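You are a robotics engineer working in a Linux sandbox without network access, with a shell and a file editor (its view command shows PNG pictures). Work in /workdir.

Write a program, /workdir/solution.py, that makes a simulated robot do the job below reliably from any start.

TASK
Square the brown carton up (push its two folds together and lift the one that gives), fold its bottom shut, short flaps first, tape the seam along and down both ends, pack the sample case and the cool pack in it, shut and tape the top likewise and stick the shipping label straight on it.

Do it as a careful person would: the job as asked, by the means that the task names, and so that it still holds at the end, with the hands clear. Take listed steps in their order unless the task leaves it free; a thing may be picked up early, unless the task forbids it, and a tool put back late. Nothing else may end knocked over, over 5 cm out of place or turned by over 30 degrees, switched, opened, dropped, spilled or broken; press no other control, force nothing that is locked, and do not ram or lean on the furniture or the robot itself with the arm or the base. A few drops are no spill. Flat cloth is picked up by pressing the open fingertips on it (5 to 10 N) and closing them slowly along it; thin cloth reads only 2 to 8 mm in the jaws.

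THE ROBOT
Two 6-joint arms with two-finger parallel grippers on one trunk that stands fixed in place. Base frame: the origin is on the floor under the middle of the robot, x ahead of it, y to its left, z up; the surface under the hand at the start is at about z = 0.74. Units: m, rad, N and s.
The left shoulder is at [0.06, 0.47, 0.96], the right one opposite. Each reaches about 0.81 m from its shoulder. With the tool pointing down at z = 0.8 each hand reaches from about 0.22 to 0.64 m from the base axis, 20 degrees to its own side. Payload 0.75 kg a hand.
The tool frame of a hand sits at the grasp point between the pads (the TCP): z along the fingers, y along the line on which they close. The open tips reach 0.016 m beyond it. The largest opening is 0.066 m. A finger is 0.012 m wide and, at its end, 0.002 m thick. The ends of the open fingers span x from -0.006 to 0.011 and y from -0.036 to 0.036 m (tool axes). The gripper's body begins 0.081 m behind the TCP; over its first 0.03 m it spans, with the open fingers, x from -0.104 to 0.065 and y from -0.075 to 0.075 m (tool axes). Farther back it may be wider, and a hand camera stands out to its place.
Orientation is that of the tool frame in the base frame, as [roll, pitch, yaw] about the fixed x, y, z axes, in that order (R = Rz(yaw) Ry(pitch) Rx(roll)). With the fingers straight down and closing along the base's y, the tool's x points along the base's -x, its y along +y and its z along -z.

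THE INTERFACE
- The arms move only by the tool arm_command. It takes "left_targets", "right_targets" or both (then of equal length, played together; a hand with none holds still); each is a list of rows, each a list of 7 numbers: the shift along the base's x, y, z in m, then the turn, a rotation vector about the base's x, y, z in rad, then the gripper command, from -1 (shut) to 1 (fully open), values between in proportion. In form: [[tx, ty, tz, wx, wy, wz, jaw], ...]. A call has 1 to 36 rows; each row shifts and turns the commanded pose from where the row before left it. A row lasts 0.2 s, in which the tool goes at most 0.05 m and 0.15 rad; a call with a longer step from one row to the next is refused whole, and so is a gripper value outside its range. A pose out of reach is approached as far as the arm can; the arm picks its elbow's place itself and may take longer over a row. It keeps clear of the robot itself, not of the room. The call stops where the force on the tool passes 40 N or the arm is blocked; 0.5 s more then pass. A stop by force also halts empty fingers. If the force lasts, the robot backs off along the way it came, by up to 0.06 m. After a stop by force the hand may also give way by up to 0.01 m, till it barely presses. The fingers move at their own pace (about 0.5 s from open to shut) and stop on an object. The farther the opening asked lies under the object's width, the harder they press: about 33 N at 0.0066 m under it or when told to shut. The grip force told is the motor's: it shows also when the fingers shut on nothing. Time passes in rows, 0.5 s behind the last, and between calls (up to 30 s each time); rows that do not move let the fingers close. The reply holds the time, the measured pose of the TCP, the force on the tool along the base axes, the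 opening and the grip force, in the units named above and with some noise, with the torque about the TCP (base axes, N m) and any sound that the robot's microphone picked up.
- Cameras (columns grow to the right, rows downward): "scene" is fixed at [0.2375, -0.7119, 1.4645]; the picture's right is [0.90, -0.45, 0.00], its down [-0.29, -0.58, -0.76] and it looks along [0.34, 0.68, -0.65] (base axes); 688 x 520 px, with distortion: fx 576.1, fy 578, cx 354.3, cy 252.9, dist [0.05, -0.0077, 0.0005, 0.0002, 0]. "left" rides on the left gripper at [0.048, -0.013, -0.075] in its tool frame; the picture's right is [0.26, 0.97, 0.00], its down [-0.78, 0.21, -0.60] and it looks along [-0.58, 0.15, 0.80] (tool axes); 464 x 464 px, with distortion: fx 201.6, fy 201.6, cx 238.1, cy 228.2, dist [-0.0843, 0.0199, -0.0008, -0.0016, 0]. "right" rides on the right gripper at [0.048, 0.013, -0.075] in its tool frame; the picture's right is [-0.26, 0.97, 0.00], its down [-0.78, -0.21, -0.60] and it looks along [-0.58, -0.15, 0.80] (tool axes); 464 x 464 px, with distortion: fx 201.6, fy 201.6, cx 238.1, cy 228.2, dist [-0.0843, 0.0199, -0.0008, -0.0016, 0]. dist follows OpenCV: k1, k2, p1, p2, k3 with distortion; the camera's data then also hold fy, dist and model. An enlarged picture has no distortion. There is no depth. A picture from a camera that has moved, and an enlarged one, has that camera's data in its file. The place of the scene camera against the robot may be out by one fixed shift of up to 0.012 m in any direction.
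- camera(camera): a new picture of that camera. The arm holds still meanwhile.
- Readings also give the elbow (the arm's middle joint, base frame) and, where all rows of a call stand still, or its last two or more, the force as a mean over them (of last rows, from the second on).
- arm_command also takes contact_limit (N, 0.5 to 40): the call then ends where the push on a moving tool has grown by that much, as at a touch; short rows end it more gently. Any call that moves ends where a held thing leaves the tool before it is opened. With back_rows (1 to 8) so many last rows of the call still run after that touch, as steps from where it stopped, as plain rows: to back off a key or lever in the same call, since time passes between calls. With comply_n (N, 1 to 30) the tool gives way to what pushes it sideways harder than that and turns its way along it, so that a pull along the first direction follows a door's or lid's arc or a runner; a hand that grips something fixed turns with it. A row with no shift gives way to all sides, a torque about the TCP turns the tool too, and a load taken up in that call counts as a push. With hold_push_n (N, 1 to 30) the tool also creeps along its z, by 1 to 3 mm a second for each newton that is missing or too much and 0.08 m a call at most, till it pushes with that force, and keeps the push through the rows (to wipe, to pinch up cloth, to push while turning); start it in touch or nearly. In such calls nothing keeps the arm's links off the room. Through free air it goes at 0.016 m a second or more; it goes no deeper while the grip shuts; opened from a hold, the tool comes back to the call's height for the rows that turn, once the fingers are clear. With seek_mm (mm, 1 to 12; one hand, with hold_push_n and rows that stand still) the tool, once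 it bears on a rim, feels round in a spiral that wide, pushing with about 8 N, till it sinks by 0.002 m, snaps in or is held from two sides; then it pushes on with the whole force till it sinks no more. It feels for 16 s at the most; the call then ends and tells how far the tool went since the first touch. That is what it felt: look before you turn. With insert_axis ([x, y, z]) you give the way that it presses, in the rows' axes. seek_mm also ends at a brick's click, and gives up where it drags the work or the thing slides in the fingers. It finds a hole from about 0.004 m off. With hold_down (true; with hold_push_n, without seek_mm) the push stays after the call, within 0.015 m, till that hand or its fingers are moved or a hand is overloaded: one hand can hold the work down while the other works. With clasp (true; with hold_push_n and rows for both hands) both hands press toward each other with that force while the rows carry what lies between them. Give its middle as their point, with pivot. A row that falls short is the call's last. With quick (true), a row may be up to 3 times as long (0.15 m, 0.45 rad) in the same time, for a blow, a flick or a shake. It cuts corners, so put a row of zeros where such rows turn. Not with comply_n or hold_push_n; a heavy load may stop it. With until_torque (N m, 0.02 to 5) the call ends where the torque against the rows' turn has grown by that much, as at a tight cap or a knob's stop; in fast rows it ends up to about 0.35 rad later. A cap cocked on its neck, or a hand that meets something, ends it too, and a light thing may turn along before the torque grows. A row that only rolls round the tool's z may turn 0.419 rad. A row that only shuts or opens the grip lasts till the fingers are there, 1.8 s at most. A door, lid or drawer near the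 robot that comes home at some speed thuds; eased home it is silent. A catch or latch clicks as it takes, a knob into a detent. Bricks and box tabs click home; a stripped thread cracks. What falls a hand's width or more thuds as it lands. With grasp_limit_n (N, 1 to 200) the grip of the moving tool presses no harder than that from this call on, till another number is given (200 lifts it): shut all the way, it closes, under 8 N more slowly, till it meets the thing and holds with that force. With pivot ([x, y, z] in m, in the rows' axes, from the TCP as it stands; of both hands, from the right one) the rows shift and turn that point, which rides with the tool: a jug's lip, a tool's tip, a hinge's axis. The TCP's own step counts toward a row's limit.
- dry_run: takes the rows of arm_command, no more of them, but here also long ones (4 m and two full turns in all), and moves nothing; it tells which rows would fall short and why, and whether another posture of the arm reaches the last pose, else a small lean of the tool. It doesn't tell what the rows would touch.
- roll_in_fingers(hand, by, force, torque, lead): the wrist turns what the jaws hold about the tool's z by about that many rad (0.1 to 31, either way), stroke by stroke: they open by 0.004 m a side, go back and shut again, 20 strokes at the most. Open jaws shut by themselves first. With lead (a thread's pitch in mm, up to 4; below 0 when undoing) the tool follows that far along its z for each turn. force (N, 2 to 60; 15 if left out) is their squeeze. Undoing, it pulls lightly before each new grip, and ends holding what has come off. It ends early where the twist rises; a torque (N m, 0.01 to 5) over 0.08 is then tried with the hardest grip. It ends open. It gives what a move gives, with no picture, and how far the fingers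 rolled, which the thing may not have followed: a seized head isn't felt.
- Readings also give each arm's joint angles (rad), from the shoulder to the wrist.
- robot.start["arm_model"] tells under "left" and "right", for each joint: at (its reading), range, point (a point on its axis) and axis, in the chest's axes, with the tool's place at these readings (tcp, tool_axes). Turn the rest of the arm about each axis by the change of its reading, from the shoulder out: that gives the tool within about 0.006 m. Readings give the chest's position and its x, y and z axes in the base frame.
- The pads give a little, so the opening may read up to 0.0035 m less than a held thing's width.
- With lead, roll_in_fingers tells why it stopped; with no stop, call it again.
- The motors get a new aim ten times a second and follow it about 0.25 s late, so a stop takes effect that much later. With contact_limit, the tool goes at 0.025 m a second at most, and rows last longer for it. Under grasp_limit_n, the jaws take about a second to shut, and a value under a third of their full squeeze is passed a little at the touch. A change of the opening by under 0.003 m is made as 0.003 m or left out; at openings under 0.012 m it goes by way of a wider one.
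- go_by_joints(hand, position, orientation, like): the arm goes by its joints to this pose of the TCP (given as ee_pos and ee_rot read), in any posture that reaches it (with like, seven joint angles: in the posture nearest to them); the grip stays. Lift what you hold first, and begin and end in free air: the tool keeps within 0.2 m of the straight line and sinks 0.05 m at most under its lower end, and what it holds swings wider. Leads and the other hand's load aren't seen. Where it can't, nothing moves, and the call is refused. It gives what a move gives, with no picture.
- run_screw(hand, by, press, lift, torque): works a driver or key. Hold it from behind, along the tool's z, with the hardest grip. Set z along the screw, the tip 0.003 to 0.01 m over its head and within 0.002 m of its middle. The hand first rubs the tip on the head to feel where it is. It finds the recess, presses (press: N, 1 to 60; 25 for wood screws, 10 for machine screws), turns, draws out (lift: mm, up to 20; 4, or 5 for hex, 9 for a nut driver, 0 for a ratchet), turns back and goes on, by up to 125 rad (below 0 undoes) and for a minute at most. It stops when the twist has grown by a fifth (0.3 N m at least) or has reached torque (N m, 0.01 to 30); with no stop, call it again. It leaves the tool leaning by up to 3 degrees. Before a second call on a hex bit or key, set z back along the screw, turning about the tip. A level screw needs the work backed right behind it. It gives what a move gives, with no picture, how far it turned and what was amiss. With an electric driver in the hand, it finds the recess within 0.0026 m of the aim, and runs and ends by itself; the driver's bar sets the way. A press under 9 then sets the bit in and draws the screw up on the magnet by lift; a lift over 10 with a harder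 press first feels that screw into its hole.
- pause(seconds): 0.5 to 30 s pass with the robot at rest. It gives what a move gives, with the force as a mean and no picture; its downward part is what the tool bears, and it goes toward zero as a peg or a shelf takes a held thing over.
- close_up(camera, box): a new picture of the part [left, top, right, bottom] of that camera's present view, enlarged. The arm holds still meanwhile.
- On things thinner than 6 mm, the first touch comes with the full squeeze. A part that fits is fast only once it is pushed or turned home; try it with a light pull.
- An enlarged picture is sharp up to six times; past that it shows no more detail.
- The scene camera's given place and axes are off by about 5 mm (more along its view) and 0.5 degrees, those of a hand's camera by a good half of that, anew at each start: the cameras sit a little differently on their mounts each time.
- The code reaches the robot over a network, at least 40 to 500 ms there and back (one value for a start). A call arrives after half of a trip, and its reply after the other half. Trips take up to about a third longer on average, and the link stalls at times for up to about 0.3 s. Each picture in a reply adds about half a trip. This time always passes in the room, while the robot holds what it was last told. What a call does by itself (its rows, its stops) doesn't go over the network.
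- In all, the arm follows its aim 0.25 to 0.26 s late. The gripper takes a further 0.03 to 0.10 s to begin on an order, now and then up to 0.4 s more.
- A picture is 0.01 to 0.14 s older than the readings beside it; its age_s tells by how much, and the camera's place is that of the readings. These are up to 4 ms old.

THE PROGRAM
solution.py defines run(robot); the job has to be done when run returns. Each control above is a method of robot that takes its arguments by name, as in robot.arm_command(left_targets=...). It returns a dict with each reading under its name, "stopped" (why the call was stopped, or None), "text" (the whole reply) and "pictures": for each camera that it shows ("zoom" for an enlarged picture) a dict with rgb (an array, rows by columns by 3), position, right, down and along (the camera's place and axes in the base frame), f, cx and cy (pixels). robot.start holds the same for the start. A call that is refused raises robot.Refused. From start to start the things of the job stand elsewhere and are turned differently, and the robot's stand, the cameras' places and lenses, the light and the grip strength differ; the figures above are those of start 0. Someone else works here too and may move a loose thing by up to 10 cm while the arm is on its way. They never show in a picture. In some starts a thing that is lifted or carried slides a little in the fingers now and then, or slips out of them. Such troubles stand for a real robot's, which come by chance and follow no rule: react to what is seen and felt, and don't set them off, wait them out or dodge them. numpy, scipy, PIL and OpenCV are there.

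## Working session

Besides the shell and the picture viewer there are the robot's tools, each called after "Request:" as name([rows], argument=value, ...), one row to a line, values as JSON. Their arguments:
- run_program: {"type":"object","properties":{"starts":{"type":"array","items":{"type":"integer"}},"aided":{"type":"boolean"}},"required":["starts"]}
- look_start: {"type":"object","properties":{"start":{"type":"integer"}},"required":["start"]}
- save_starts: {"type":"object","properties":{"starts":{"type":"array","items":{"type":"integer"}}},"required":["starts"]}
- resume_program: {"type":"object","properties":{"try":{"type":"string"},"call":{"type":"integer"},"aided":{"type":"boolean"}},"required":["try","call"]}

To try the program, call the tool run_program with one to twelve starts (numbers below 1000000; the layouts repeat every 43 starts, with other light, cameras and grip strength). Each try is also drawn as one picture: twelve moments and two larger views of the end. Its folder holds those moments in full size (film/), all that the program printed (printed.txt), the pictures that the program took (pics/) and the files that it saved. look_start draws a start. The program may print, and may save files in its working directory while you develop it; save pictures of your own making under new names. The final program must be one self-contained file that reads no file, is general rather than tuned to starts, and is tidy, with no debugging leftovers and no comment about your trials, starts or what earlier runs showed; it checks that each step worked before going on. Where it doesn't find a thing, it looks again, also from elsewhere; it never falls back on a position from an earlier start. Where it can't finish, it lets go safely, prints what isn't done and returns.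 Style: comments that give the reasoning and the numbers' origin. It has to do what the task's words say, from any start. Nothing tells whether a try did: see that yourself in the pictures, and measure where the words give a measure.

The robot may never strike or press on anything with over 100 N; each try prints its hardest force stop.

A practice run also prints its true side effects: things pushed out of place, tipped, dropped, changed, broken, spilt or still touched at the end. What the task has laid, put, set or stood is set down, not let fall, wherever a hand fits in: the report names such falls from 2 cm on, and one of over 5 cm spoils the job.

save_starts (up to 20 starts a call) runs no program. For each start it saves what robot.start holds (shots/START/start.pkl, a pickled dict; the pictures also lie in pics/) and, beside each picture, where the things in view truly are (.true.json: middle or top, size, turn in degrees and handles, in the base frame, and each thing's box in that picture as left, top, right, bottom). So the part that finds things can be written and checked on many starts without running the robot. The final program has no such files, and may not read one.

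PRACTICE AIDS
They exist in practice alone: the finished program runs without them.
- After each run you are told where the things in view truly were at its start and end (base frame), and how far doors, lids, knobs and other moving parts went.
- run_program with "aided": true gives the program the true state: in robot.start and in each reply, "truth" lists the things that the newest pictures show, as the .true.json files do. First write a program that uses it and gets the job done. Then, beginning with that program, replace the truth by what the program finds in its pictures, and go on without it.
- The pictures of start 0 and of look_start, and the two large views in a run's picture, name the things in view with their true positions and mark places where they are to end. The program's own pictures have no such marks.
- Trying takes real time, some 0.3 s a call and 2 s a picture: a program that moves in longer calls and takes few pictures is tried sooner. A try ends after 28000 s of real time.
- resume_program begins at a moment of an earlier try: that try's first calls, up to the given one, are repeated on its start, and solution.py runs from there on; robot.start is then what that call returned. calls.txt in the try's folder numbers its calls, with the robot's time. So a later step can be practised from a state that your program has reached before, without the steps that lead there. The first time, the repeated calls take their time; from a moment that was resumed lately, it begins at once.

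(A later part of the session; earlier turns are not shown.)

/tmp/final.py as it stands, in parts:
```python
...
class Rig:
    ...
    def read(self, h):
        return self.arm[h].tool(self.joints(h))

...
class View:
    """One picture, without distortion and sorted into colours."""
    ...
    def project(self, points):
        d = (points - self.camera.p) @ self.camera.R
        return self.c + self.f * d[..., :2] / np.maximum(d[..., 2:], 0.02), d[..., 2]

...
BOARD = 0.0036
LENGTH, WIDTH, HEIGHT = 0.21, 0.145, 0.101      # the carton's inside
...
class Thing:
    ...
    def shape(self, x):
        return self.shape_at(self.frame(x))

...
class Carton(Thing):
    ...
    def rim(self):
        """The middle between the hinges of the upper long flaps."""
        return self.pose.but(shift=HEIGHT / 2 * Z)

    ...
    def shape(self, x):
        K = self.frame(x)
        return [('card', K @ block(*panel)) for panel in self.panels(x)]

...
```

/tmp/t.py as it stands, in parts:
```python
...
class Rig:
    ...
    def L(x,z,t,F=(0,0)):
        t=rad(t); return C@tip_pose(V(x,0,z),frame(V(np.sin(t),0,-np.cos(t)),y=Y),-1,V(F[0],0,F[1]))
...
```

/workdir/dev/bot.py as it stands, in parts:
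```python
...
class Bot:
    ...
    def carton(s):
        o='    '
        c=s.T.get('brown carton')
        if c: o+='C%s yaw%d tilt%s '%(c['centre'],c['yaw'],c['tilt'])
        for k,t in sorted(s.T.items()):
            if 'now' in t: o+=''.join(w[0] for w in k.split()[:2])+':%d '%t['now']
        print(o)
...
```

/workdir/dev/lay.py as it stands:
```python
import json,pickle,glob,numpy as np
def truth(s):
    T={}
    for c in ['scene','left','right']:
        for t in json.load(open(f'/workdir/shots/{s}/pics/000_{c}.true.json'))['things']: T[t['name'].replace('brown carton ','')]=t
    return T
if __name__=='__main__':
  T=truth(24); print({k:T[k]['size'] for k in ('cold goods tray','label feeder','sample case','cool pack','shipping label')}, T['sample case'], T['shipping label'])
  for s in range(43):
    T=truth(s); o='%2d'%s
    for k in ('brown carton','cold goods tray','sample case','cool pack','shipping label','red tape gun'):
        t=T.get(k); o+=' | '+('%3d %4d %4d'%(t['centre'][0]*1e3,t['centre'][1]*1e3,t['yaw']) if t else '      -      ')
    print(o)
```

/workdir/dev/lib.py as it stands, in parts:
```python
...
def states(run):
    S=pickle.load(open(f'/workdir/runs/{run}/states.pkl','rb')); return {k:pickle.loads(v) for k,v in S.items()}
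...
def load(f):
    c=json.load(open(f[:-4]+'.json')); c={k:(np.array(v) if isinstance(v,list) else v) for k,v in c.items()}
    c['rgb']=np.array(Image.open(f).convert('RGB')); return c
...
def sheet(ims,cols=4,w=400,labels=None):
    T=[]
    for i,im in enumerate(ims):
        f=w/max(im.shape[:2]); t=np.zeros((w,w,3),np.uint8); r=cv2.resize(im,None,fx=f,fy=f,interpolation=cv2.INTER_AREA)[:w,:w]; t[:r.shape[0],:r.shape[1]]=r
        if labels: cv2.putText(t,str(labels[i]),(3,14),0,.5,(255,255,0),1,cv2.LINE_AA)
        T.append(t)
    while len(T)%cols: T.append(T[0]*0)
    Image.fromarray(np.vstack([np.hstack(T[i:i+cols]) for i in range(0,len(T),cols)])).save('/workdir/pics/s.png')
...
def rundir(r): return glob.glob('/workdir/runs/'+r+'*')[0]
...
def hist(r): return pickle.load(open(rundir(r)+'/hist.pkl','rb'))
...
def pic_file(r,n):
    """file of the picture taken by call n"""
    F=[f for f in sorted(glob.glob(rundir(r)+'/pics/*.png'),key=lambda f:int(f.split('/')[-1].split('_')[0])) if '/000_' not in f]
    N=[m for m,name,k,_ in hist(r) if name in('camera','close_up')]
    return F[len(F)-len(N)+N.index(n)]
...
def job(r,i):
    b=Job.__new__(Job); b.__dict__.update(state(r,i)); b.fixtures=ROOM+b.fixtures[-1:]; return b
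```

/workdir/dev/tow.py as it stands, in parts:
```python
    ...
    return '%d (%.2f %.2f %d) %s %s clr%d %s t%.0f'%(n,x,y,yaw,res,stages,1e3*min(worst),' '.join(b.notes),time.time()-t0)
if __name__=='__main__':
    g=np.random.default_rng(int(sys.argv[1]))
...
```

View /workdir/pics/s.png

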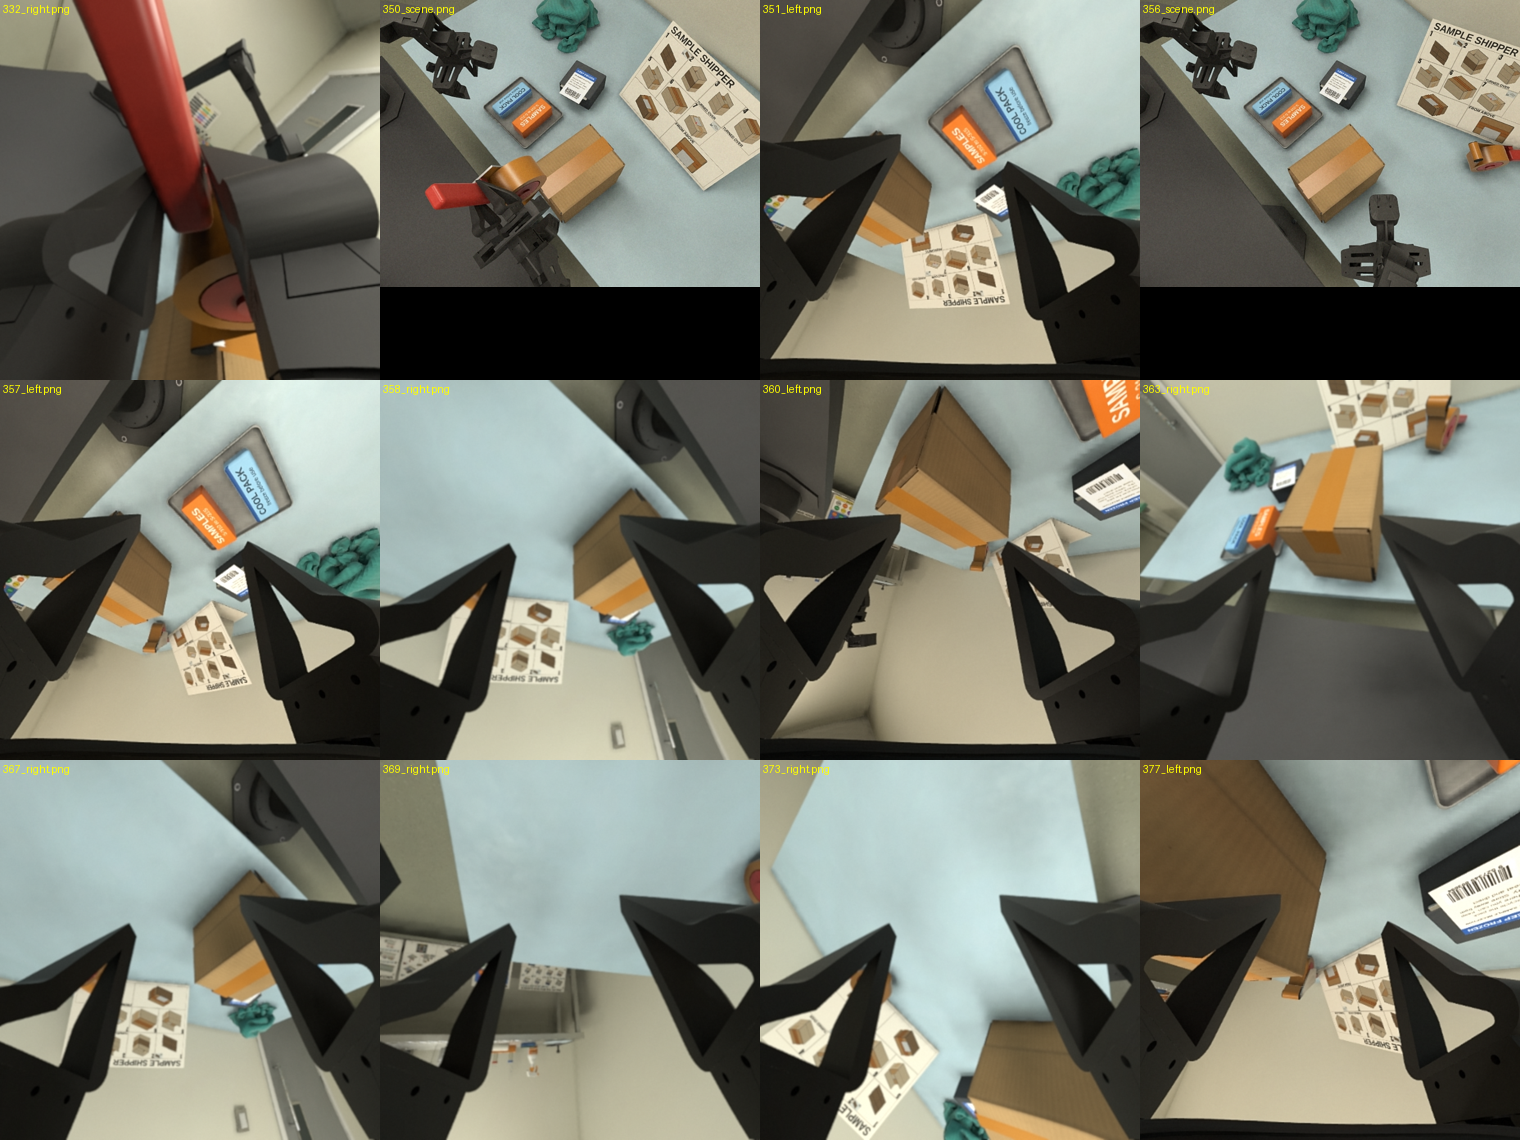

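```bash
cd /workdir; cat runs/108_start3021/pics/004_scene.json | head -c 900; echo; cat dev/lib.py | head -80; for r in 3021 3024; do ls runs/108_start$r/pics | grep png | tail -24 | tr '\n' ' '; echo; done
```

```text
{"position": [0.3418, -0.5892, 1.5615], "right": [0.9588, -0.2841, 0.0], "down": [-0.2088, -0.7045, -0.6783], "along": [0.1927, 0.6504, -0.7348], "f": 597.9, "cx": 354.3, "cy": 252.9, "fy": 599.9, "dist": [0.05, -0.0077, 0.0005, 0.0002, 0], "model": "radial", "age_s": 0.047}
import pickle,sys,glob,json,time
from PIL import Image
for f in sorted(glob.glob('/workdir/src/[1-8]*.py')): exec(open(f).read())
np.set_printoptions(precision=2, suppress=True, linewidth=200)
sys.path.insert(0,'/workdir/dev')
from lay import truth
def states(run):
    S=pickle.load(open(f'/workdir/runs/{run}/states.pkl','rb')); return {k:pickle.loads(v) for k,v in S.items()}
def P_(v): return Pose(*v[1:])
def raw(rep,h): return Pose(rep[h+'_ee_pos'], Rotation.from_euler('xyz', rep[h+'_ee_rot']).as_matrix())
def load(f):
    c=json.load(open(f[:-4]+'.json')); c={k:(np.array(v) if isinstance(v,list) else v) for k,v in c.items()}
    c['rgb']=np.array(Image.open(f).convert('RGB')); return c
def shot(s): return pickle.load(open(f'/workdir/shots/{s}/start.pkl','rb'))
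ST=shot(0)
TOLD={h:raw(ST,h).inv()@given_pose(ST['pictures'][h]) for h in HANDS}
def optics_of(st):
    arms={h:Arm(h) for h in HANDS}
    for h,a in arms.items(): a.q=np.delete(st[h+'_joint angles'],2); a.goal=raw(st,h).but(jaw=1)
    O=Optics(arms,{h:raw(st,h).inv()@given_pose(st['pictures'][h]) for h in HANDS})
    for n,p in st['pictures'].items(): View(O,n,p)
    return O
def run_views(run,O=None):
    """all pictures of a run: (call number, View, reply before)"""
    S=states(run); H=pickle.load(open(f'/workdir/runs/{run}/hist.pkl','rb')); n0=max(S)-len(H)
    if O is None: O=optics_of({**S[0]['reply'],'pictures':{n:load(f'/workdir/runs/{run}/pics/000_{n}.png') for n in ('scene','left','right')}})
    F=[f for f in sorted(glob.glob(f'/workdir/runs/{run}/pics/*.png')) if '/000_' not in f]; out=[]
    for i,(name,k,r) in enumerate(H):
        if name in('camera','close_up'):
            f=F.pop(0); st=S[n0+i]
            for h in HANDS: O.eye[h].arm.q=np.delete(st['reply'][h+'_joint angles'],2)
            w=View(O,k['camera'],load(f)); w.n=n0+i+1; w.T=S[n0+i+1]['T']; w.file=f; w.reply=st['reply']; out.append(w)
    return O,out
def overlay(view,solids,k=1,crop=False,reach=3):
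    im=cv2.resize((view.rgb*175).clip(0,255).astype(np.uint8),None,fx=k,fy=k)
    col,w,uv,out=view.outline(solids)
    for c in set(col):
        m=col==c; off,j=view.edges(c,uv[m],out[m],reach)
        for p,o,jj in zip(uv[m],off,j):
            cv2.circle(im,tuple((((p+.5)*k-.5)*8).astype(int).tolist()),9,(0,255,0) if abs(o)<2.5 else (255,0,255) if jj else (80,80,255),-1,cv2.LINE_AA,3)
    if crop and len(uv):
        c=(uv.min(0)+uv.max(0))/2*k; h=(uv.max(0)-uv.min(0)).max()*k*.6+8; im=cv2.getRectSubPix(im,(int(2*h),int(2*h)),tuple(map(float,c)))
    return im
def sheet(ims,cols=4,w=400,labels=None):
    T=[]
    for i,im in enumerate(ims):
        f=w/max(im.shape[:2]); t=np.zeros((w,w,3),np.uint8); r=cv2.resize(im,None,fx=f,fy=f,interpolation=cv2.INTER_AREA)[:w,:w]; t[:r.shape[0],:r.shape[1]]=r
        if labels: cv2.putText(t,str(labels[i]),(3,14),0,.5,(255,255,0),1,cv2.LINE_AA)
        T.append(t)
    while len(T)%cols: T.append(T[0]*0)
    Image.fromarray(np.vstack([np.hstack(T[i:i+cols]) for i in range(0,len(T),cols)])).save('/workdir/pics/s.png')
PAL=dict(dim=(70,70,70),black=(0,0,0),card=(190,140,70),roll=(255,255,0),orange=(255,100,0),red=(200,0,0),blue=(0,100,255),white=(255,255,255))
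def classes(view):
    im=np.full(view.rgb.shape,160,np.uint8)
    for k,c in PAL.items(): im[view.masks[k]>0]=c
    return im
def calibrated(s,pin=True):
    O,W=run_views(f'069_start{s}'); t=W[-1].T['brown carton']; g=V(*t['centre'][:2],rad(t['yaw']),rad(2))
    for h in HANDS:
        o=np.median([Fit(lambda v:fingers(w.carrier@Pose(v,np.eye(3)),.066),ZERO,[.003]*3,[w],(12,8,5,3,3),True).x for w in W if w.eye.name==h],0); O.eye[h].mount=O.eye[h].told.but(shift=-o)
    O.learn(Fit(tube,g,[1e-3,1e-3,.005,1e-4],W[:1]+W[3:],(30,30,20,12,8,5,3,3)))
    for w in W: w.place()
    return O,W
def crop(w,p,half,im=None):
    uv,d=w.project(np.asarray(p)[None]); h=half*w.f[0]/d[0]
    return cv2.resize(cv2.getRectSubPix((w.rgb*175).clip(0,255).astype(np.uint8) if im is None else im,(int(2*h),int(2*h)),tuple(map(float,uv[0]))),(400,400),interpolation=cv2.INTER_CUBIC)
import types
def register():
    m=sys.modules.setdefault('sol',types.ModuleType('sol'))
    for k,v in list(globals().items()):
        if isinstance(v,type): setattr(m,k,v)
register()
def rundir(r): return glob.glob('/workdir/runs/'+r+'*')[0]
def looks(r): return [pickle.loads(l) for l in pickle.load(open(rundir(r)+'/looks.pkl','rb'))]
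def hist(r): return pickle.load(open(rundir(r)+'/hist.pkl','rb'))
def state(r,i): return pickle.loads(pickle.load(open(rundir(r)+'/states.pkl','rb'))[i])
def pic_file(r,n):
    """file of the picture taken by call n"""
    F=[f for f in sorted(glob.glob(rundir(r)+'/pics/*.png'),key=lambda f:int(f.split('/')[-1].split('_')[0])) if '/000_' not in f]
    N=[m for m,name,k,_ in hist(r) if name in('camera','close_up')]
805_right.png 811_right.png 816_right.png 817_scene.png 818_scene.png 819_left.png 820_right.png 823_left.png 824_scene.png 827_scene.png 828_left.png 835_scene.png 836_right.png 840_scene.png 841_right.png 855_scene.png 856_left.png 857_right.png 864_scene.png 865_left.png 866_right.png 867_scene.png 868_left.png 869_right.png 
754_right.png 760_right.png 764_right.png 765_scene.png 766_scene.png 767_left.png 768_right.png 771_left.png 772_scene.png 774_scene.png 775_left.png 782_scene.png 783_right.png 785_scene.png 786_right.png 799_scene.png 800_left.png 801_right.png 808_scene.png 809_left.png 810_right.png 811_scene.png 812_left.png 813_right.png 
```

```bash
cd /workdir; cat > dev/fin.py <<'EOF'
"""fin.py RUN first last [cols w]: crops round the carton (on the bench) of a run's pictures; indices count pictures, negative from the end"""
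import sys,glob,json,numpy as np,cv2
from PIL import Image
def pics(r): return sorted(glob.glob(glob.glob('/workdir/runs/'+r+'*')[0]+'/pics/*.png'),key=lambda f:int(f.split('/')[-1].split('_')[0]))
def cut(f,p=(.386,-.135,.80),half=.16,w=260):
    c=json.load(open(f[:-4]+'.json')); im=np.array(Image.open(f).convert('RGB'))
    d=np.array(p)-c['position']; z=d@c['along']
    if z<.05: return None
    u=c['cx']+c['f']*(d@c['right'])/z; v=c['cy']+c['f']*(d@c['down'])/z; h=min(232,int(half*c['f']/z))
    if not(-20<u<im.shape[1]+20 and -20<v<im.shape[0]+20): return None
    t=cv2.resize(cv2.getRectSubPix(im,(2*h,2*h),(float(u),float(v))),(w,w),interpolation=cv2.INTER_CUBIC)
    cv2.putText(t,f.split('/')[-3][-4:]+' '+f.split('/')[-1][:-4],(3,12),0,.42,(255,255,0),1,cv2.LINE_AA); return t
def save(T,cols):
    T=[t for t in T if t is not None]
    while len(T)%cols: T.append(T[0]*0)
    Image.fromarray(np.vstack([np.hstack(T[i:i+cols]) for i in range(0,len(T),cols)])).save('/workdir/pics/s.png')
if __name__=='__main__':
    a=sys.argv; F=pics(a[1])[int(a[2]):int(a[3]) or None]; save([cut(f,w=int(a[5]) if len(a)>5 else 260) for f in F],int(a[4]) if len(a)>4 else 6)
EOF
python3 dev/fin.py 108_start3021 -30 0 6 250
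```

```text
(no output)
```

View /workdir/pics/s.png

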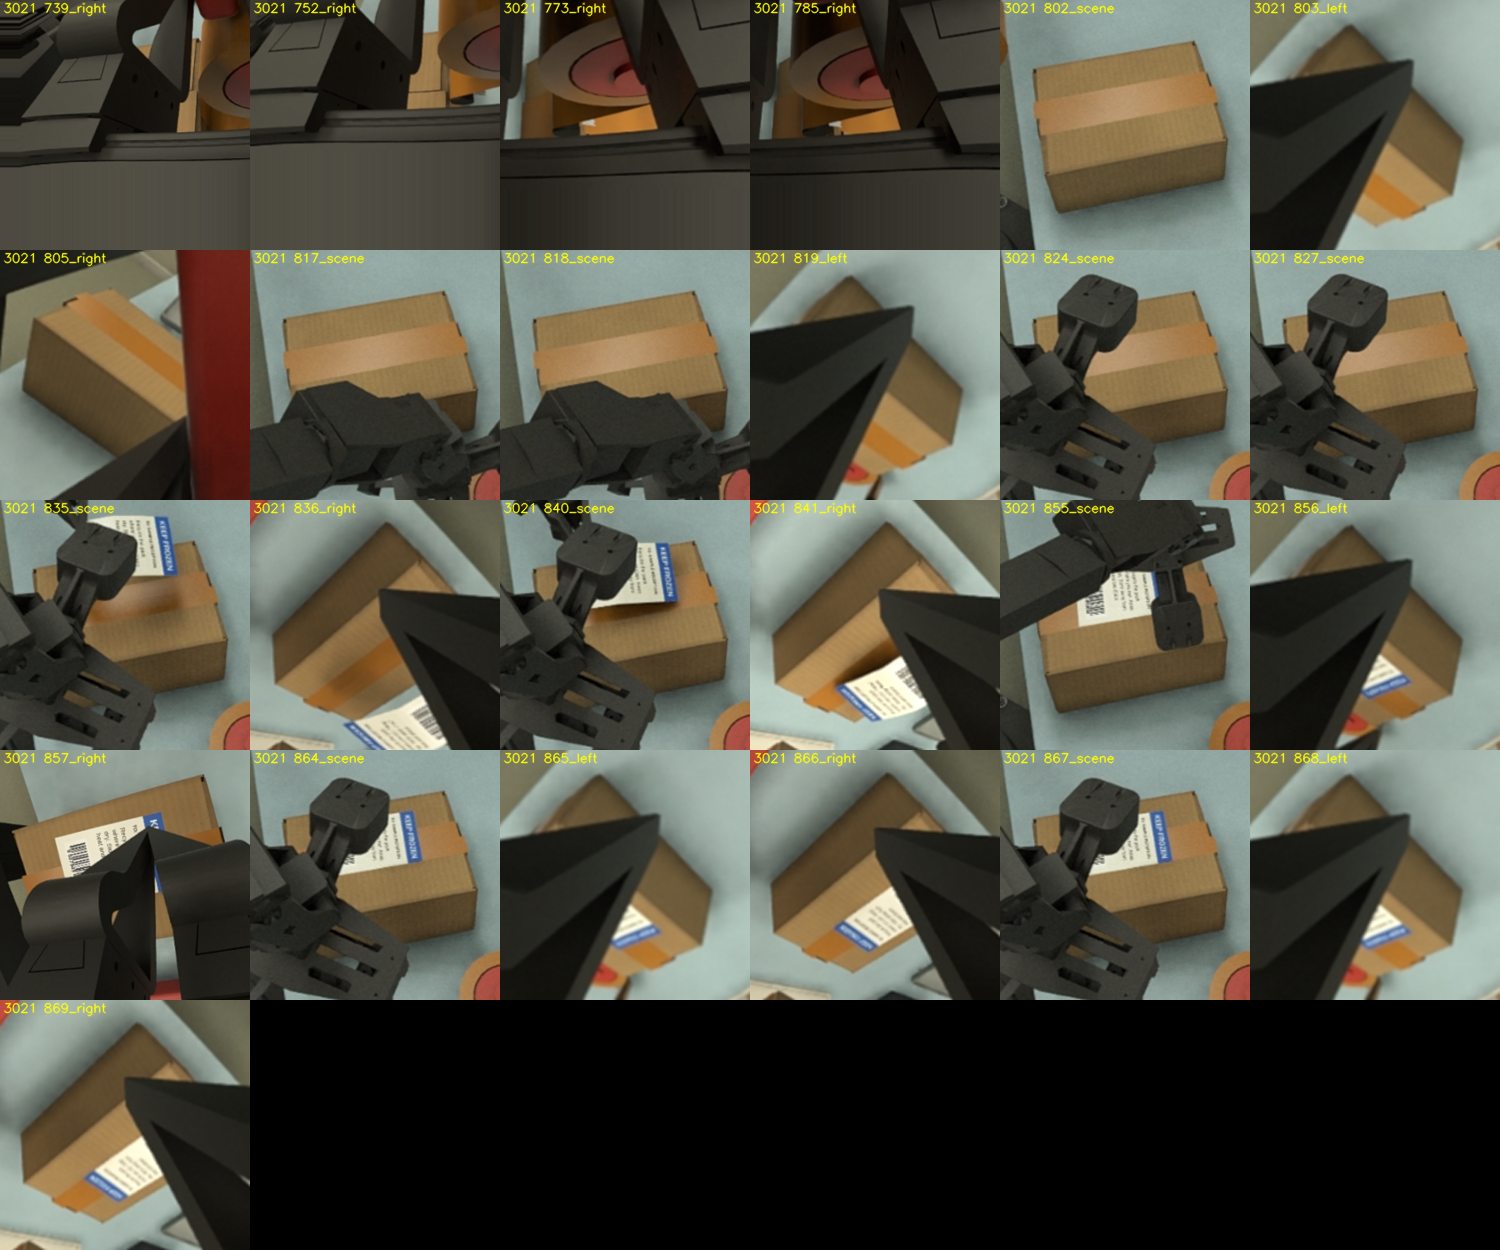

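```bash
cd /workdir; cat dev/x1.py; sed -n 1,150p src/30_vision.py
```

```text
def extra(b):
    b.rest(*HANDS); rim=b.carton.rim
    for h,end in (('right',1),('left',1),('right',-1)):
        target=rim@V(end*.108,0,-.045); best=None
        for tilt,az,roll,d in product((35,45,55,65),range(-80,81,20),(0,180,90,-90),(.14,.18)):
            pose=gaze(target,d,lean(tilt,az+(180 if end>0 else 0))@rz(rad(roll)))
            m,q=b.rate(h,[pose]); g=b.gaps([b.cloud(h,q,OPEN)])[0]
            if m>.1 and g>.015:
                sc=np.sin(rad(tilt))*np.cos(rad(az))
                if best is None or sc>best[0]: best=(sc,pose,q)
        if best:
            b.travel(h,best[1],best[2]); b.view(h); print('wall picture',h,end,b.n,round(best[0],2)); b.rest(h)
    b.zoom_at(rim@V(-.108,0,-.05),.08)
# ---------------------------------------------------------------- seeing
# A thing is a list of convex solids, each (colour, corners), built from a few numbers. It is measured by
# moving those numbers until the solids' outline lies on the edges of that colour in all pictures at once.

# For each colour, the mix of R, G and B in which its edges stand out. With the table taken as white, the
# differences are blind to shadows on the table.
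CONTRAST = dict(card=(1, 0, -1), orange=(1, 0, -1), blue=(-1, 0, 1), red=(1, -2, 1), roll=(1, 0, -1),
                white=(1, 1, 1), black=(-1, -1, -1))
# How far (m, rad) the cameras may be from where they are told to be. A hand: as in Arm.fault; the wrist joints
# are off by degrees. The scene camera: a shift and a turn. On top of that, from one picture to the next: SLIP.
FAULT = dict(hand=np.r_[rad([1.3, 0.5, 0.5, 2.5, 2.5, 3]), [0.007] * 3, [0.0015] * 3, [rad(0.4)] * 3],
             scene=np.repeat([0.01, rad(0.6)], 3))
SLIP = dict(hand=np.repeat([0.001, rad(0.25)], 3), scene=np.repeat([0.0005, rad(0.03)], 3))
SAMPLE_STEP = 5         # px between the samples along an outline
EDGE_NOISE = 1.0        # px; more than a single edge's, as neighbouring samples err together


def given_pose(picture):
    return Pose(picture['position'], np.column_stack([picture[k] for k in ('right', 'down', 'along')]))


class Eye:
    """A camera: what carries it, its place on that, and the colour that the table has in its pictures."""

    def __init__(self, name, part, arm=None, told=nudged(np.zeros(6))):
        self.name, self.part, self.arm, self.kind = name, part, arm, 'hand' if arm else 'scene'
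        self.told = self.mount = told
        self.white = None


class Optics:
    """The three cameras, and all that is known of their faults: one vector with its covariance."""

    def __init__(self, arms, told):
        self.eye = {h: Eye(h, slice(15 * i, 15 * i + 15), arms[h], told[h]) for i, h in enumerate(HANDS)}
        self.eye['scene'] = Eye('scene', slice(30, 36))
        self.fault = np.zeros(36)
        self.unknown = np.diag(np.concatenate([FAULT[e.kind] for e in self.eye.values()]) ** 2)
        # The faults are such that a hand pointing down over the table is within some millimetres of its reading.
        rows = []
        for h, arm in arms.items():
            q = arm.solve(Pose(V(0.4, 0.15 * arm.side, 0.85), frame(-Z, x=-X)))
            rows.append(np.zeros((3, 36)))
            rows[-1][:, self.eye[h].part] = V(*[arm.tool(q, d).p - arm.tool(q).p for d in 1e-5 * np.eye(15)]).T / 1e-5
        J = np.vstack(rows) / 0.004
        self.covariance = self.unknown = np.linalg.inv(np.linalg.inv(self.unknown) + J.T @ J)

    def forget(self):
        self.covariance = self.unknown
        self.adopt(np.zeros(36))

    def learn(self, fit):
        """Keep what a fit has shown. A little is forgotten each time, as the faults also depend on the posture."""
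        self.covariance = fit.covariance + 0.002 * self.unknown
        self.adopt(fit.fault)

    def adopt(self, fault):
        self.fault = fault
        for eye in self.eye.values():
            if eye.arm:
                arm = eye.arm
                arm.fault = self.fault[eye.part]
                arm.goal = arm.tool(arm.q).but(jaw=arm.goal.jaw, push=arm.goal.push)


class View:
    """One picture, without distortion and sorted into colours."""

    def __init__(self, optics, name, picture):
        self.optics, self.eye = optics, optics.eye[name]
        self.raw = given_pose(picture) @ self.eye.told.inv()
        self.q = self.eye.arm.unchain(self.raw, self.eye.arm.q) if self.eye.arm else None
        self.f, self.c = V(picture['f'], picture.get('fy', picture['f'])), V(picture['cx'], picture['cy'])
        rgb = np.asarray(picture['rgb'], np.uint8)
        if 'dist' in picture:
            K = V((self.f[0], 0, self.c[0]), (0, self.f[1], self.c[1]), (0, 0, 1))
            rgb = cv2.undistort(rgb, K, V(*picture['dist']))
        self.size = V(*rgb.shape[1::-1])
        self.place()
        if self.eye.white is None:
            self.eye.white = self.table_colour(rgb)
        self.rgb = ((rgb + 1.0) / self.eye.white).astype(np.float32)
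        self.masks = self.sort_colours()

    def carried(self, fault):
        return self.eye.arm.tool(self.q, fault) if self.eye.arm else self.raw @ nudged(fault)

    def place(self, fault=None, slip=np.zeros(6)):
        self.carrier = self.carried((self.optics.fault if fault is None else fault)[self.eye.part]) @ nudged(slip)
        self.camera = self.carrier @ self.eye.mount

    def sway(self):
        """How each fault shifts and turns what carries the camera, in its own axes."""
        fault, sway = self.optics.fault[self.eye.part], np.zeros((6, 36))
        back = self.carried(fault).inv()
        moved = [back @ self.carried(fault + d) for d in 1e-4 * np.eye(len(fault))]
        sway[:, self.eye.part] = V(*[np.r_[m.p, rotvec(m.R)] for m in moved]).T / 1e-4
        return sway

    def project(self, points):
        d = (points - self.camera.p) @ self.camera.R
        return self.c + self.f * d[..., :2] / np.maximum(d[..., 2:], 0.02), d[..., 2]

    def sees(self, uv, depth, border=3):
        return (depth > 0.03) & (uv > border).all(-1) & (uv < self.size - 1 - border).all(-1)

    def on_level(self, uv, z):
        d = np.concatenate([(uv - self.c) / self.f, np.ones(uv.shape[:-1] + (1,))], -1) @ self.camera.R.T
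        return self.camera.p + d * (z - self.camera.p[2]) / np.minimum(d[..., 2:], -0.05)

    def table_colour(self, rgb):
        """The commonest pale colour where the table must be."""
        x, y = np.meshgrid(np.arange(0.27, 0.75, 0.008), np.arange(-0.5, 0.6, 0.008))
        uv, depth = self.project(np.column_stack([x.ravel(), y.ravel(), np.full(x.size, TABLE)]))
        u, v = uv[self.sees(uv, depth)].astype(int).T
        p = cv2.blur(rgb, (5, 5))[v, u] + 1.0
        tint = np.log(p[:, ::2] / p[:, 1:2])
        pale = (p[:, 1] > 80) & (np.abs(tint - (-0.11, -0.03)) < 0.23).all(1)
        if pale.sum() < 100:
            raise Trouble('the %s camera does not see the table' % self.eye.name)
        p, tint = p[pale], tint[pale]
        near = np.linalg.norm(tint[::10, None] - tint, axis=2) < 0.03
        return np.median(p[near[(near @ p[:, 1]).argmax()]], 0)

    def sort_colours(self):
        """Tints are log(R/G) and log(B/G): card (0.33, -0.43), tape (0.5, -0.9), sample case (0.75, -1.0),
        gun (1.1, -0.2), cool pack (-0.2, 0.15), label (0.12, -0.1); the robot is dark and nearly grey."""
        R, G, B = cv2.split(cv2.GaussianBlur(self.rgb, (0, 0), 0.8) + 0.01)
        r, b, top = np.log(R / G), np.log(B / G), np.maximum(np.maximum(R, G), B)
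        warm = (r - b > 0.52) & (R - B > 0.07)
        red = (r > 0.25) & (r + b > 0.28) & (R > 0.1)
        orange = warm & ~red & (r > 0.59 - np.maximum(0, b + 0.75) * 0.35)
        card = warm & ~red & ~orange & (r > 0.2)
        masks = dict(card=card, orange=orange, red=red, roll=red | warm & (r - b > 0.98),
                     blue=(b - r > 0.17) & (b > 0.03) & (top > 0.2), white=(top > 0.85) & (r > 0.05) & ~warm,
                     black=(top < 0.36) & ~warm, dim=(top < 0.5) & ~warm)
        for colour, mask in masks.items():
            square = np.ones((7, 7) if colour == 'dim' else (3, 3), np.uint8)       # blurred edges look dim too
            mask = cv2.morphologyEx(cv2.morphologyEx(mask.astype(np.uint8), cv2.MORPH_OPEN, square), cv2.MORPH_CLOSE, square)
            if colour in ('orange', 'blue', 'white'):       # these have print on them
                cv2.drawContours(mask, cv2.findContours(mask, cv2.RETR_EXTERNAL, cv2.CHAIN_APPROX_SIMPLE)[0], -1, 1, -1)
            masks[colour] = mask
        return masks

    def blank(self, solids):
        """Take these solids for part of the robot, whatever colour they reflect."""
        cover = cv2.dilate(sum(self.draw(solids).values()), np.ones((13, 13), np.uint8))
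        self.masks = {colour: mask | cover if colour == 'dim' else mask & ~cover for colour, mask in self.masks.items()}

    def hidden(self, colour):
```

```bash
cd /workdir; grep -l "wall picture" runs/*/log.txt | tr '\n' ' '; grep -h "wall picture" runs/092*/log.txt | head -8; sed -n 80,110p dev/lib.py; cat dev/debug.py | head -90
```

```text
runs/089_start1077/log.txt runs/090_start1096/log.txt runs/091_start1096/log.txt runs/092_start1075/log.txt runs/092_start1080/log.txt runs/092_start1083/log.txt runs/092_start1096/log.txt runs/092_start1097/log.txt runs/092_start1098/log.txt runs/092_start1104/log.txt runs/092_start1112/log.txt runs/093_start1081/log.txt runs/093_start1082/log.txt runs/093_start1084/log.txt runs/093_start1087/log.txt runs/093_start1114/log.txt runs/093_start1117/log.txt runs/095_start1090/log.txt runs/095_start1101/log.txt runs/095_start1102/log.txt runs/095_start1105/log.txt runs/095_start1107/log.txt runs/095_start1108/log.txt runs/095_start1111/log.txt runs/096_start1094/log.txt runs/096_start1100/log.txt runs/096_start2022/log.txt runs/096_start2023/log.txt runs/096_start2031/log.txt runs/096_start2059/log.txt runs/096_start2061/log.txt wall picture right 1 802 0.54
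wall picture right -1 806 0.91
wall picture right 1 772 0.63
wall picture right -1 776 0.91
wall picture right 1 791 0.44
wall picture right -1 795 0.91
wall picture right 1 854 0.54
wall picture right -1 858 0.91
    N=[m for m,name,k,_ in hist(r) if name in('camera','close_up')]
    return F[len(F)-len(N)+N.index(n)]
def look_views(r,l):
    O=l['optics']; W=[]
    for name,n,q in l['pictures']:
        if q is not None: O.eye[name].arm.q=q
        W.append(View(O,name,load(pic_file(r,n))))
    return W
def job(r,i):
    b=Job.__new__(Job); b.__dict__.update(state(r,i)); b.fixtures=ROOM+b.fixtures[-1:]; return b

# ======== debug harness
import sys, pickle, time, types, os, io, traceback
np.set_printoptions(precision=3, suppress=True, linewidth=200)
_m=sys.modules.setdefault('sol',types.ModuleType('sol'))
def _register():
    for k,v in list(globals().items()):
        if isinstance(v,type) and k[0].isupper() and v.__module__==Pose.__module__ and k!='Rotation': setattr(_m,k,v)
    for v in list(vars(_m).values()):
        if isinstance(v,type): v.__module__='sol'
def mm(v): return re.sub(r' +',' ',str(np.round(np.asarray(v)*1e3).astype(int))).replace('[ ','[')
def ints(v): return re.sub(r' +',' ',str(np.round(np.asarray(v)).astype(int))).replace('[ ','[')
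NAMES={'carton':'brown carton','tape gun':'red tape gun'}
class DJob(Job):
    verbose=False; moved=None
    def __init__(s,robot):
        s.n=0; s.T={}; s.fresh={}; s.npic=0; s.hist=[]; s.note(robot.start); super().__init__(robot)
    def note(s,r):
        if r.get('truth') is not None and (r.get('truth') or not s.fresh):
            s.fresh={t['name'].replace('brown carton ',''):t for t in r['truth']}; s.T.update(s.fresh)
    def state(s): return {k:v for k,v in s.__dict__.items() if k not in('robot','hist','verbose')}|{'reply':{k:v for k,v in s.reply.items() if k!='pictures'}}
    def call(s,name,**k):
        r=super().call(name,**k); s.n+=1; s.note(r)
        s.hist.append((s.n,name,k,{a:b for a,b in r.items() if a not in('pictures','truth')}))
        if name in('camera','close_up'): s.npic+=1
        why=(r.get('stopped') or '')+' '.join(l for l in r['text'].split('\n') if 'out of reach' in l)
        if why and 'as was asked' not in why: print('  STOP',s.n,why[:160])
        for l in r['text'].split('\n'):
            if 'heard' in l and 'rip' not in l: print('  [%d]'%s.n,l[:100])
        return r
    def move(s,ways,*a,**k):
        r=super().move(ways,*a,**k)
        if s.verbose and k.get('step')!=.048: s.show('mv',['right'] if 'right' in ways and s.arm['right'].held else list(ways))
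        return r
    def errors(s,thing):
        t=s.T.get(NAMES.get(thing.name,thing.name))
        if not t: return ''
        if thing is s.carton:
            if thing.stance=='tube': return 'e%s %.1f'%(mm(thing.x[:2]-t['centre'][:2]),deg(wrap(thing.x[2]-rad(t['yaw']))))+' | '+s.flaps()
            try: l,r=[V(*s.T[k+' wall']['centre']) for k in HANDS]
            except KeyError: return ''
            return 'e%s %.1f'%(mm(thing.pose.p-(l+r)/2),deg(wrap(thing.x[2]-np.arctan2(*(r-l)[1::-1]),np.pi)))+' | '+s.flaps()
        return 'e%s %.1f'%(mm(thing.pose.p-t['centre']),deg(wrap(thing.x[2]-rad(t['yaw']+90*(thing is s.label)),np.pi)))
    def flaps(s):
        o=''
        for k,t in sorted(s.T.items()):
            if 'now' in t and abs(t['now'])>=1 and k not in ('right wall','left wall'): o+=''.join(w[0] for w in k.split()[:2])+':%d '%(t['now'] if k!='back wall' else 180-t['now'])
        return o
    def measure(s,thing,views,*a,**k):
        t=s.T.get(NAMES.get(thing.name,thing.name))
        if t and thing.seen and thing is not s.carton and norm(thing.x[:2]-t['centre'][:2])>.03: s.moved!=thing.name and setattr(s,'moved',thing.name) is None and print('  MOVED',thing.name,mm(V(*t['centre'][:2])-thing.x[:2]))
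        x0=thing.x.copy(); was=thing.seen
        FITS.clear(); t0=time.process_time(); ok=super().measure(thing,views,*a,**k); f=FITS[-1] if FITS else None
        x=thing.x
        if ok and was and norm(x[:2]-x0[:2])>.03: print('  JUMP',thing.name,mm(x[:2]-x0[:2]))
        print('  [%d] %s %s %s'%(s.n,'saw' if ok else 'MISSED',thing.name,''.join(w.eye.name[0] for w in views)),' '.join('%.2f/%d'%(f.share,f.met) for f in FITS),
              (mm(x[:2])+' %.0f '%deg(x[2])+(ints(deg(x[3:8]))+' ' if thing is s.carton else '')+s.errors(thing)) if ok else '')
        LOOKS.append(pickle.dumps(dict(n=s.n,ok=ok,thing=thing,fit=f,pictures=[(w.eye.name,w.n,w.q) for w in views],optics=s.optics,T=s.T)))
        return ok
    def view(s,name):
        w=super().view(name); w.n=s.n; return w
    def rate(s,h,way,skip=(),bend=None):
        r=super().rate(h,way,skip,bend); s.last_rate=getattr(s,'last_rate',[])[-30:]+[r[0]]; return r
    def approach(s,thing,origin,cameras=CAMERAS,bend=None,**o):
        c=super().approach(thing,origin,cameras,bend,**o)
        print('  approach',{h[0]:(k,int(100*s.rate(h,[origin()@p for p in o[h][k]],[thing],bend)[0])) for h,k in c.items()}); return c
    def roller(s):
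        a=s.arm['right']; T=s.read('right'); G=T@a.held[1].inv(); K=s.carton.rim
        o='est%s s%.0f'%(mm(K.inv()@(G@Gun.roller)),deg(np.arctan2(G.R[0,0],-G.R[2,0])))
        g=s.fresh.get('red tape gun')
        try:
            c=V(*g['centre']); d=unit(V(*g['handles'][0])-c); w=-T.R[:,2]; w=unit(w-d*(w@d)); e=np.cross(w,d); u=-.984*d+.178*e; v=-.178*d-.984*e
            l,r=[V(*s.T[k+' wall']['centre']) for k in HANDS]; Kt=Pose((l+r)/2+HEIGHT/2*Z,K.R)
            o+=' true%s s%.0f'%(mm(Kt.inv()@(c+Gun.roller[0]*u+Gun.roller[1]*v)),deg(np.arctan2(u[0],-u[2])))+' o%.0f/%.0f'%(deg(np.arcsin(u@K.R[:,1])),deg(np.arcsin(G.R[:,0]@K.R[:,1])))
        except (KeyError,TypeError): pass
        return o+' T%.2f w%.0f'%(s.twist('right'),1e3*s.width('right'))
    def measure_held(s,h,*a,**k):
        ok=super().measure_held(h,*a,**k); f=FITS[-1]; th,g=s.arm[h].held
        print('  [%d] held %.2f/%d d%s %s'%(s.n,f.share,f.met,mm(f.x[:3]),ints(deg(f.x[3:]))),s.roller() if th is s.gun else ''); return ok
    def see_label(s,e,*a):
        r=super().see_label(e,*a); f=FITS[-1]; print('  [%d] LABEL %.2f/%d'%(s.n,f.share,f.met),mm(f.x[:3]),deg(f.x[3:]).round(1),'dyaw %.1f'%deg(r.yaw-e.yaw) if r else ''); return r
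    def roll_on_wall(s,*a):
        n=len(s.hist); r=super().roll_on_wall(*a); print('  [%d] WALL %.1f tw%.0f sh%s rips%d b%s'%(s.n,r[0],r[1],mm(r[2]),sum('rip' in l for x in s.hist[n:] for l in x[3]['text'].split('\n') if 'heard' in l),mm(s.bias)),s.roller()); return r
    def find_wall(s,*a):
        r=super().find_wall(*a); print('  [%d] FOUND idle%.2f'%(s.n,r),s.roller()); return r
    def recover(s):
        print('  RETRY',s.n,np.round(getattr(s,'last_rate',[])[-4:],2)); s.show(); s.pic(); v=s.verbose; s.verbose=False; super().recover(); s.verbose=v
    def pic(s,cam='scene'): return s.call('camera',camera=cam)['pictures'][cam]
    def zoom_at(s,p,half=0.2):
        c=SCENE[0]; d=np.asarray(p)-c['position']; z=d@c['along']
```

```bash
cd /workdir; sed -n 90,150p dev/debug.py; cat > dev/walls.py <<'EOF'
exec(open('/workdir/dev/lib.py').read())
import re
ims=[];L=[];D=[]
for lg in sorted(glob.glob('/workdir/runs/09[2-6]*/log.txt')):
    r=lg.split('/')[-2]; W=re.findall(r'wall picture (\w+) (-?1) (\d+) ([\d.]+)',open(lg).read())
    if not W: continue
    S=pickle.load(open(rundir(r)+'/states.pkl','rb')); b=job(r,max(k for k in S if k!='scene')); H={m:rep for m,_,_,rep in hist(r)}
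    for h,end,n,sc in W:
        end,n=int(end),int(n); b.optics.eye[h].arm.q=np.delete(H[n][h+'_joint angles'],2)
        w=View(b.optics,h,load(pic_file(r,n)))
        y,z=np.meshgrid(np.arange(-.08,.0801,.001),np.arange(.01,-.111,-.001))
        uv,d=w.project(b.carton.rim@np.column_stack([np.full(y.size,end*(LENGTH/2+BOARD)),y.ravel(),z.ravel()]))
        p=cv2.remap(w.rgb,*uv.reshape(*y.shape,2).astype(np.float32).transpose(2,0,1),cv2.INTER_LINEAR)
        D.append((r,h,end,p)); ims.append((p*200).clip(0,255).astype(np.uint8)); L.append(r[-4:]+h[0]+('N','','F')[end+1]+sc[1:])
pickle.dump(D,open('/tmp/walls.pkl','wb')); sheet(ims,10,150,L)
EOF
python3 dev/walls.py
```

```text
        c=SCENE[0]; d=np.asarray(p)-c['position']; z=d@c['along']
        u=c['cx']+c['f']*(d@c['right'])/z; v=c['cy']+c['f']*(d@c['down'])/z; w=half*c['f']/z
        try: s.call('close_up',camera='scene',box=[int(b) for b in (max(0,u-w*1.33),max(0,v-w),min(688,u+w*1.33),min(520,v+w))])
        except s.robot.Refused: pass
    def show(s,tag='',hands=HANDS):
        o='  [%d] %s'%(s.n,tag)
        if hands==['right'] and s.arm['right'].held and s.arm['right'].held[0] is s.gun: return print(o,s.roller(),'rip'*s.heard('rip'))
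        for h in hands:
            r=s.read(h); g=s.goal(h); o+=' |%s%s e%s F%s w%.0f'%(h[0],mm(r.p),mm(r.p-g.p),ints(s.reply[h+'_contact_force']),1e3*s.width(h))
        c=s.fresh.get('brown carton')
        print(o,('C%s y%d t%s '%(mm(c['centre']),c['yaw'],c['tilt'])+s.flaps()) if c else '')
FITS=[]; LOOKS=[]; SCENE=[]
_fit=Fit.__init__
def _init(self,*a,**k): _fit(self,*a,**k); FITS.append(self)
Fit.__init__=_init
RESUME=None; UNTIL=99; VERBOSE=(); SNAP=(6,7,8,11,12,14,16)
def before(b): pass
def midway(b,n,jaws):
    b.n=n; b.reply=b.robot.start; b.note(b.robot.start)
    for h,j in zip(HANDS,jaws): b.arm[h].goal=b.arm[h].goal.but(jaw=j)
    b.trim(*HANDS)
def extra(b):
    if UNTIL<99: return
    b.rest(*HANDS); rim=b.carton.rim
    for h,end in (('right',1),('left',1),('right',-1)):
        target=rim@V(end*.108,0,-.045); best=None
        for tilt,az,roll,d in product((35,45,55,65),range(-80,81,20),(0,180,90,-90),(.14,.18)):
            pose=gaze(target,d,lean(tilt,az+(180 if end>0 else 0))@rz(rad(roll)))
            m,q=b.rate(h,[pose]); g=b.gaps([b.cloud(h,q,OPEN)])[0]
            if m>.1 and g>.015:
                sc=np.sin(rad(tilt))*np.cos(rad(az))
                if best is None or sc>best[0]: best=(sc,pose,q)
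        if best:
            b.travel(h,best[1],best[2]); b.view(h); print('wall picture',h,end,b.n,round(best[0],2)); b.rest(h)
    b.zoom_at(rim@V(-.108,0,-.05),.08)
def run(robot):
    cv2.setNumThreads(1); sys.stdout=open('log.txt','w',buffering=1); _register(); states={}; first=0
    if RESUME:
        old=pickle.load(open(f'/workdir/runs/{RESUME[0]}/states.pkl','rb')); first=RESUME[1]
        states={k:v for k,v in old.items() if k=='scene' or k<first}; SCENE.append(old['scene'])
        b=DJob.__new__(DJob); b.__dict__.update(pickle.loads(old[first])); b.robot=robot; b.hist=[]; b.npic=0; b.fixtures=ROOM+b.fixtures[-1:]
    else:
        b=DJob(robot); SCENE.append({k:v for k,v in robot.start['pictures']['scene'].items() if k!='rgb'})
    states['scene']=SCENE[0]; t0=time.time()
    try:
        before(b)
        for i,(what,step) in enumerate(b.steps()):
            if i<first: continue
            states[i]=pickle.dumps(b.state()); print('== %d %s (call %d, t %.0f, real %.0f)'%(i,what,b.n,b.reply['t'],time.time()-t0))
            if i>=UNTIL: break
            b.verbose=i in VERBOSE
            if not b.attempt(what,step) and (step!=b.return_gun or b.arm['right'].held): b.verbose=False; b.give_up(); raise Trouble('gave up')
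            b.verbose=False
            if i in SNAP: b.zoom_at(b.carton.pose.p,.15)
        else:
            states[i+1]=pickle.dumps(b.state()); print('== %d ALL DONE (call %d, t %.0f, real %.0f)'%(i+1,b.n,b.reply['t'],time.time()-t0))
        extra(b)
    except Trouble as e:
        print('TROUBLE',b.n,e,np.round(getattr(b,'last_rate',[])[-6:],2)); b.show(); b.pic(); b.pic('left'); b.pic('right')
    except Exception: print('CRASH',traceback.format_exc()[-900:])
    finally:Traceback (most recent call last):
  File "/workdir/dev/walls.py", line 9, in <module>
    end,n=int(end),int(n); b.optics.eye[h].arm.q=np.delete(H[n][h+'_joint angles'],2)
                                                           ~~~~^^^^^^^^^^^^^^^^^^^
KeyError: 'right_joint angles'
```

View /workdir/pics/s.png

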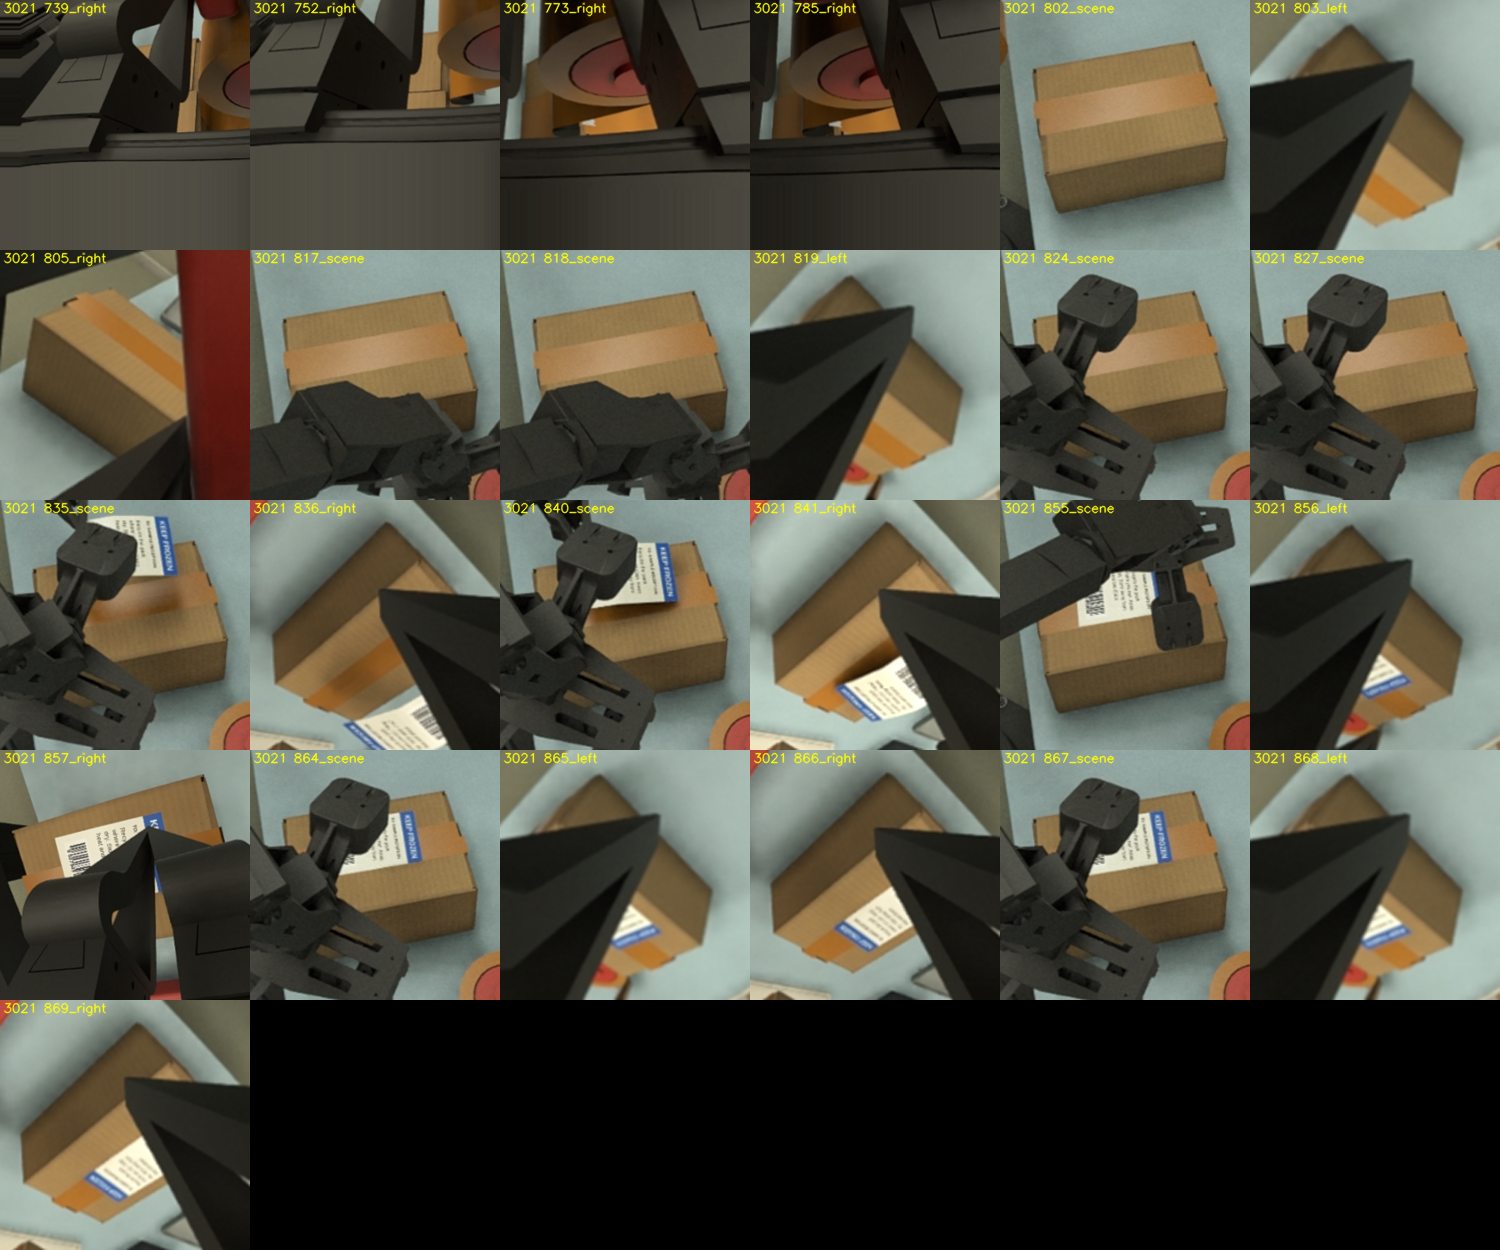

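```bash
cd /workdir; sed -i "s/H\[n\]\[h+'_joint angles'\]/H[n-1][h+'_joint angles']/" dev/walls.py; python3 dev/walls.py && echo ok
```

```text
ok
```

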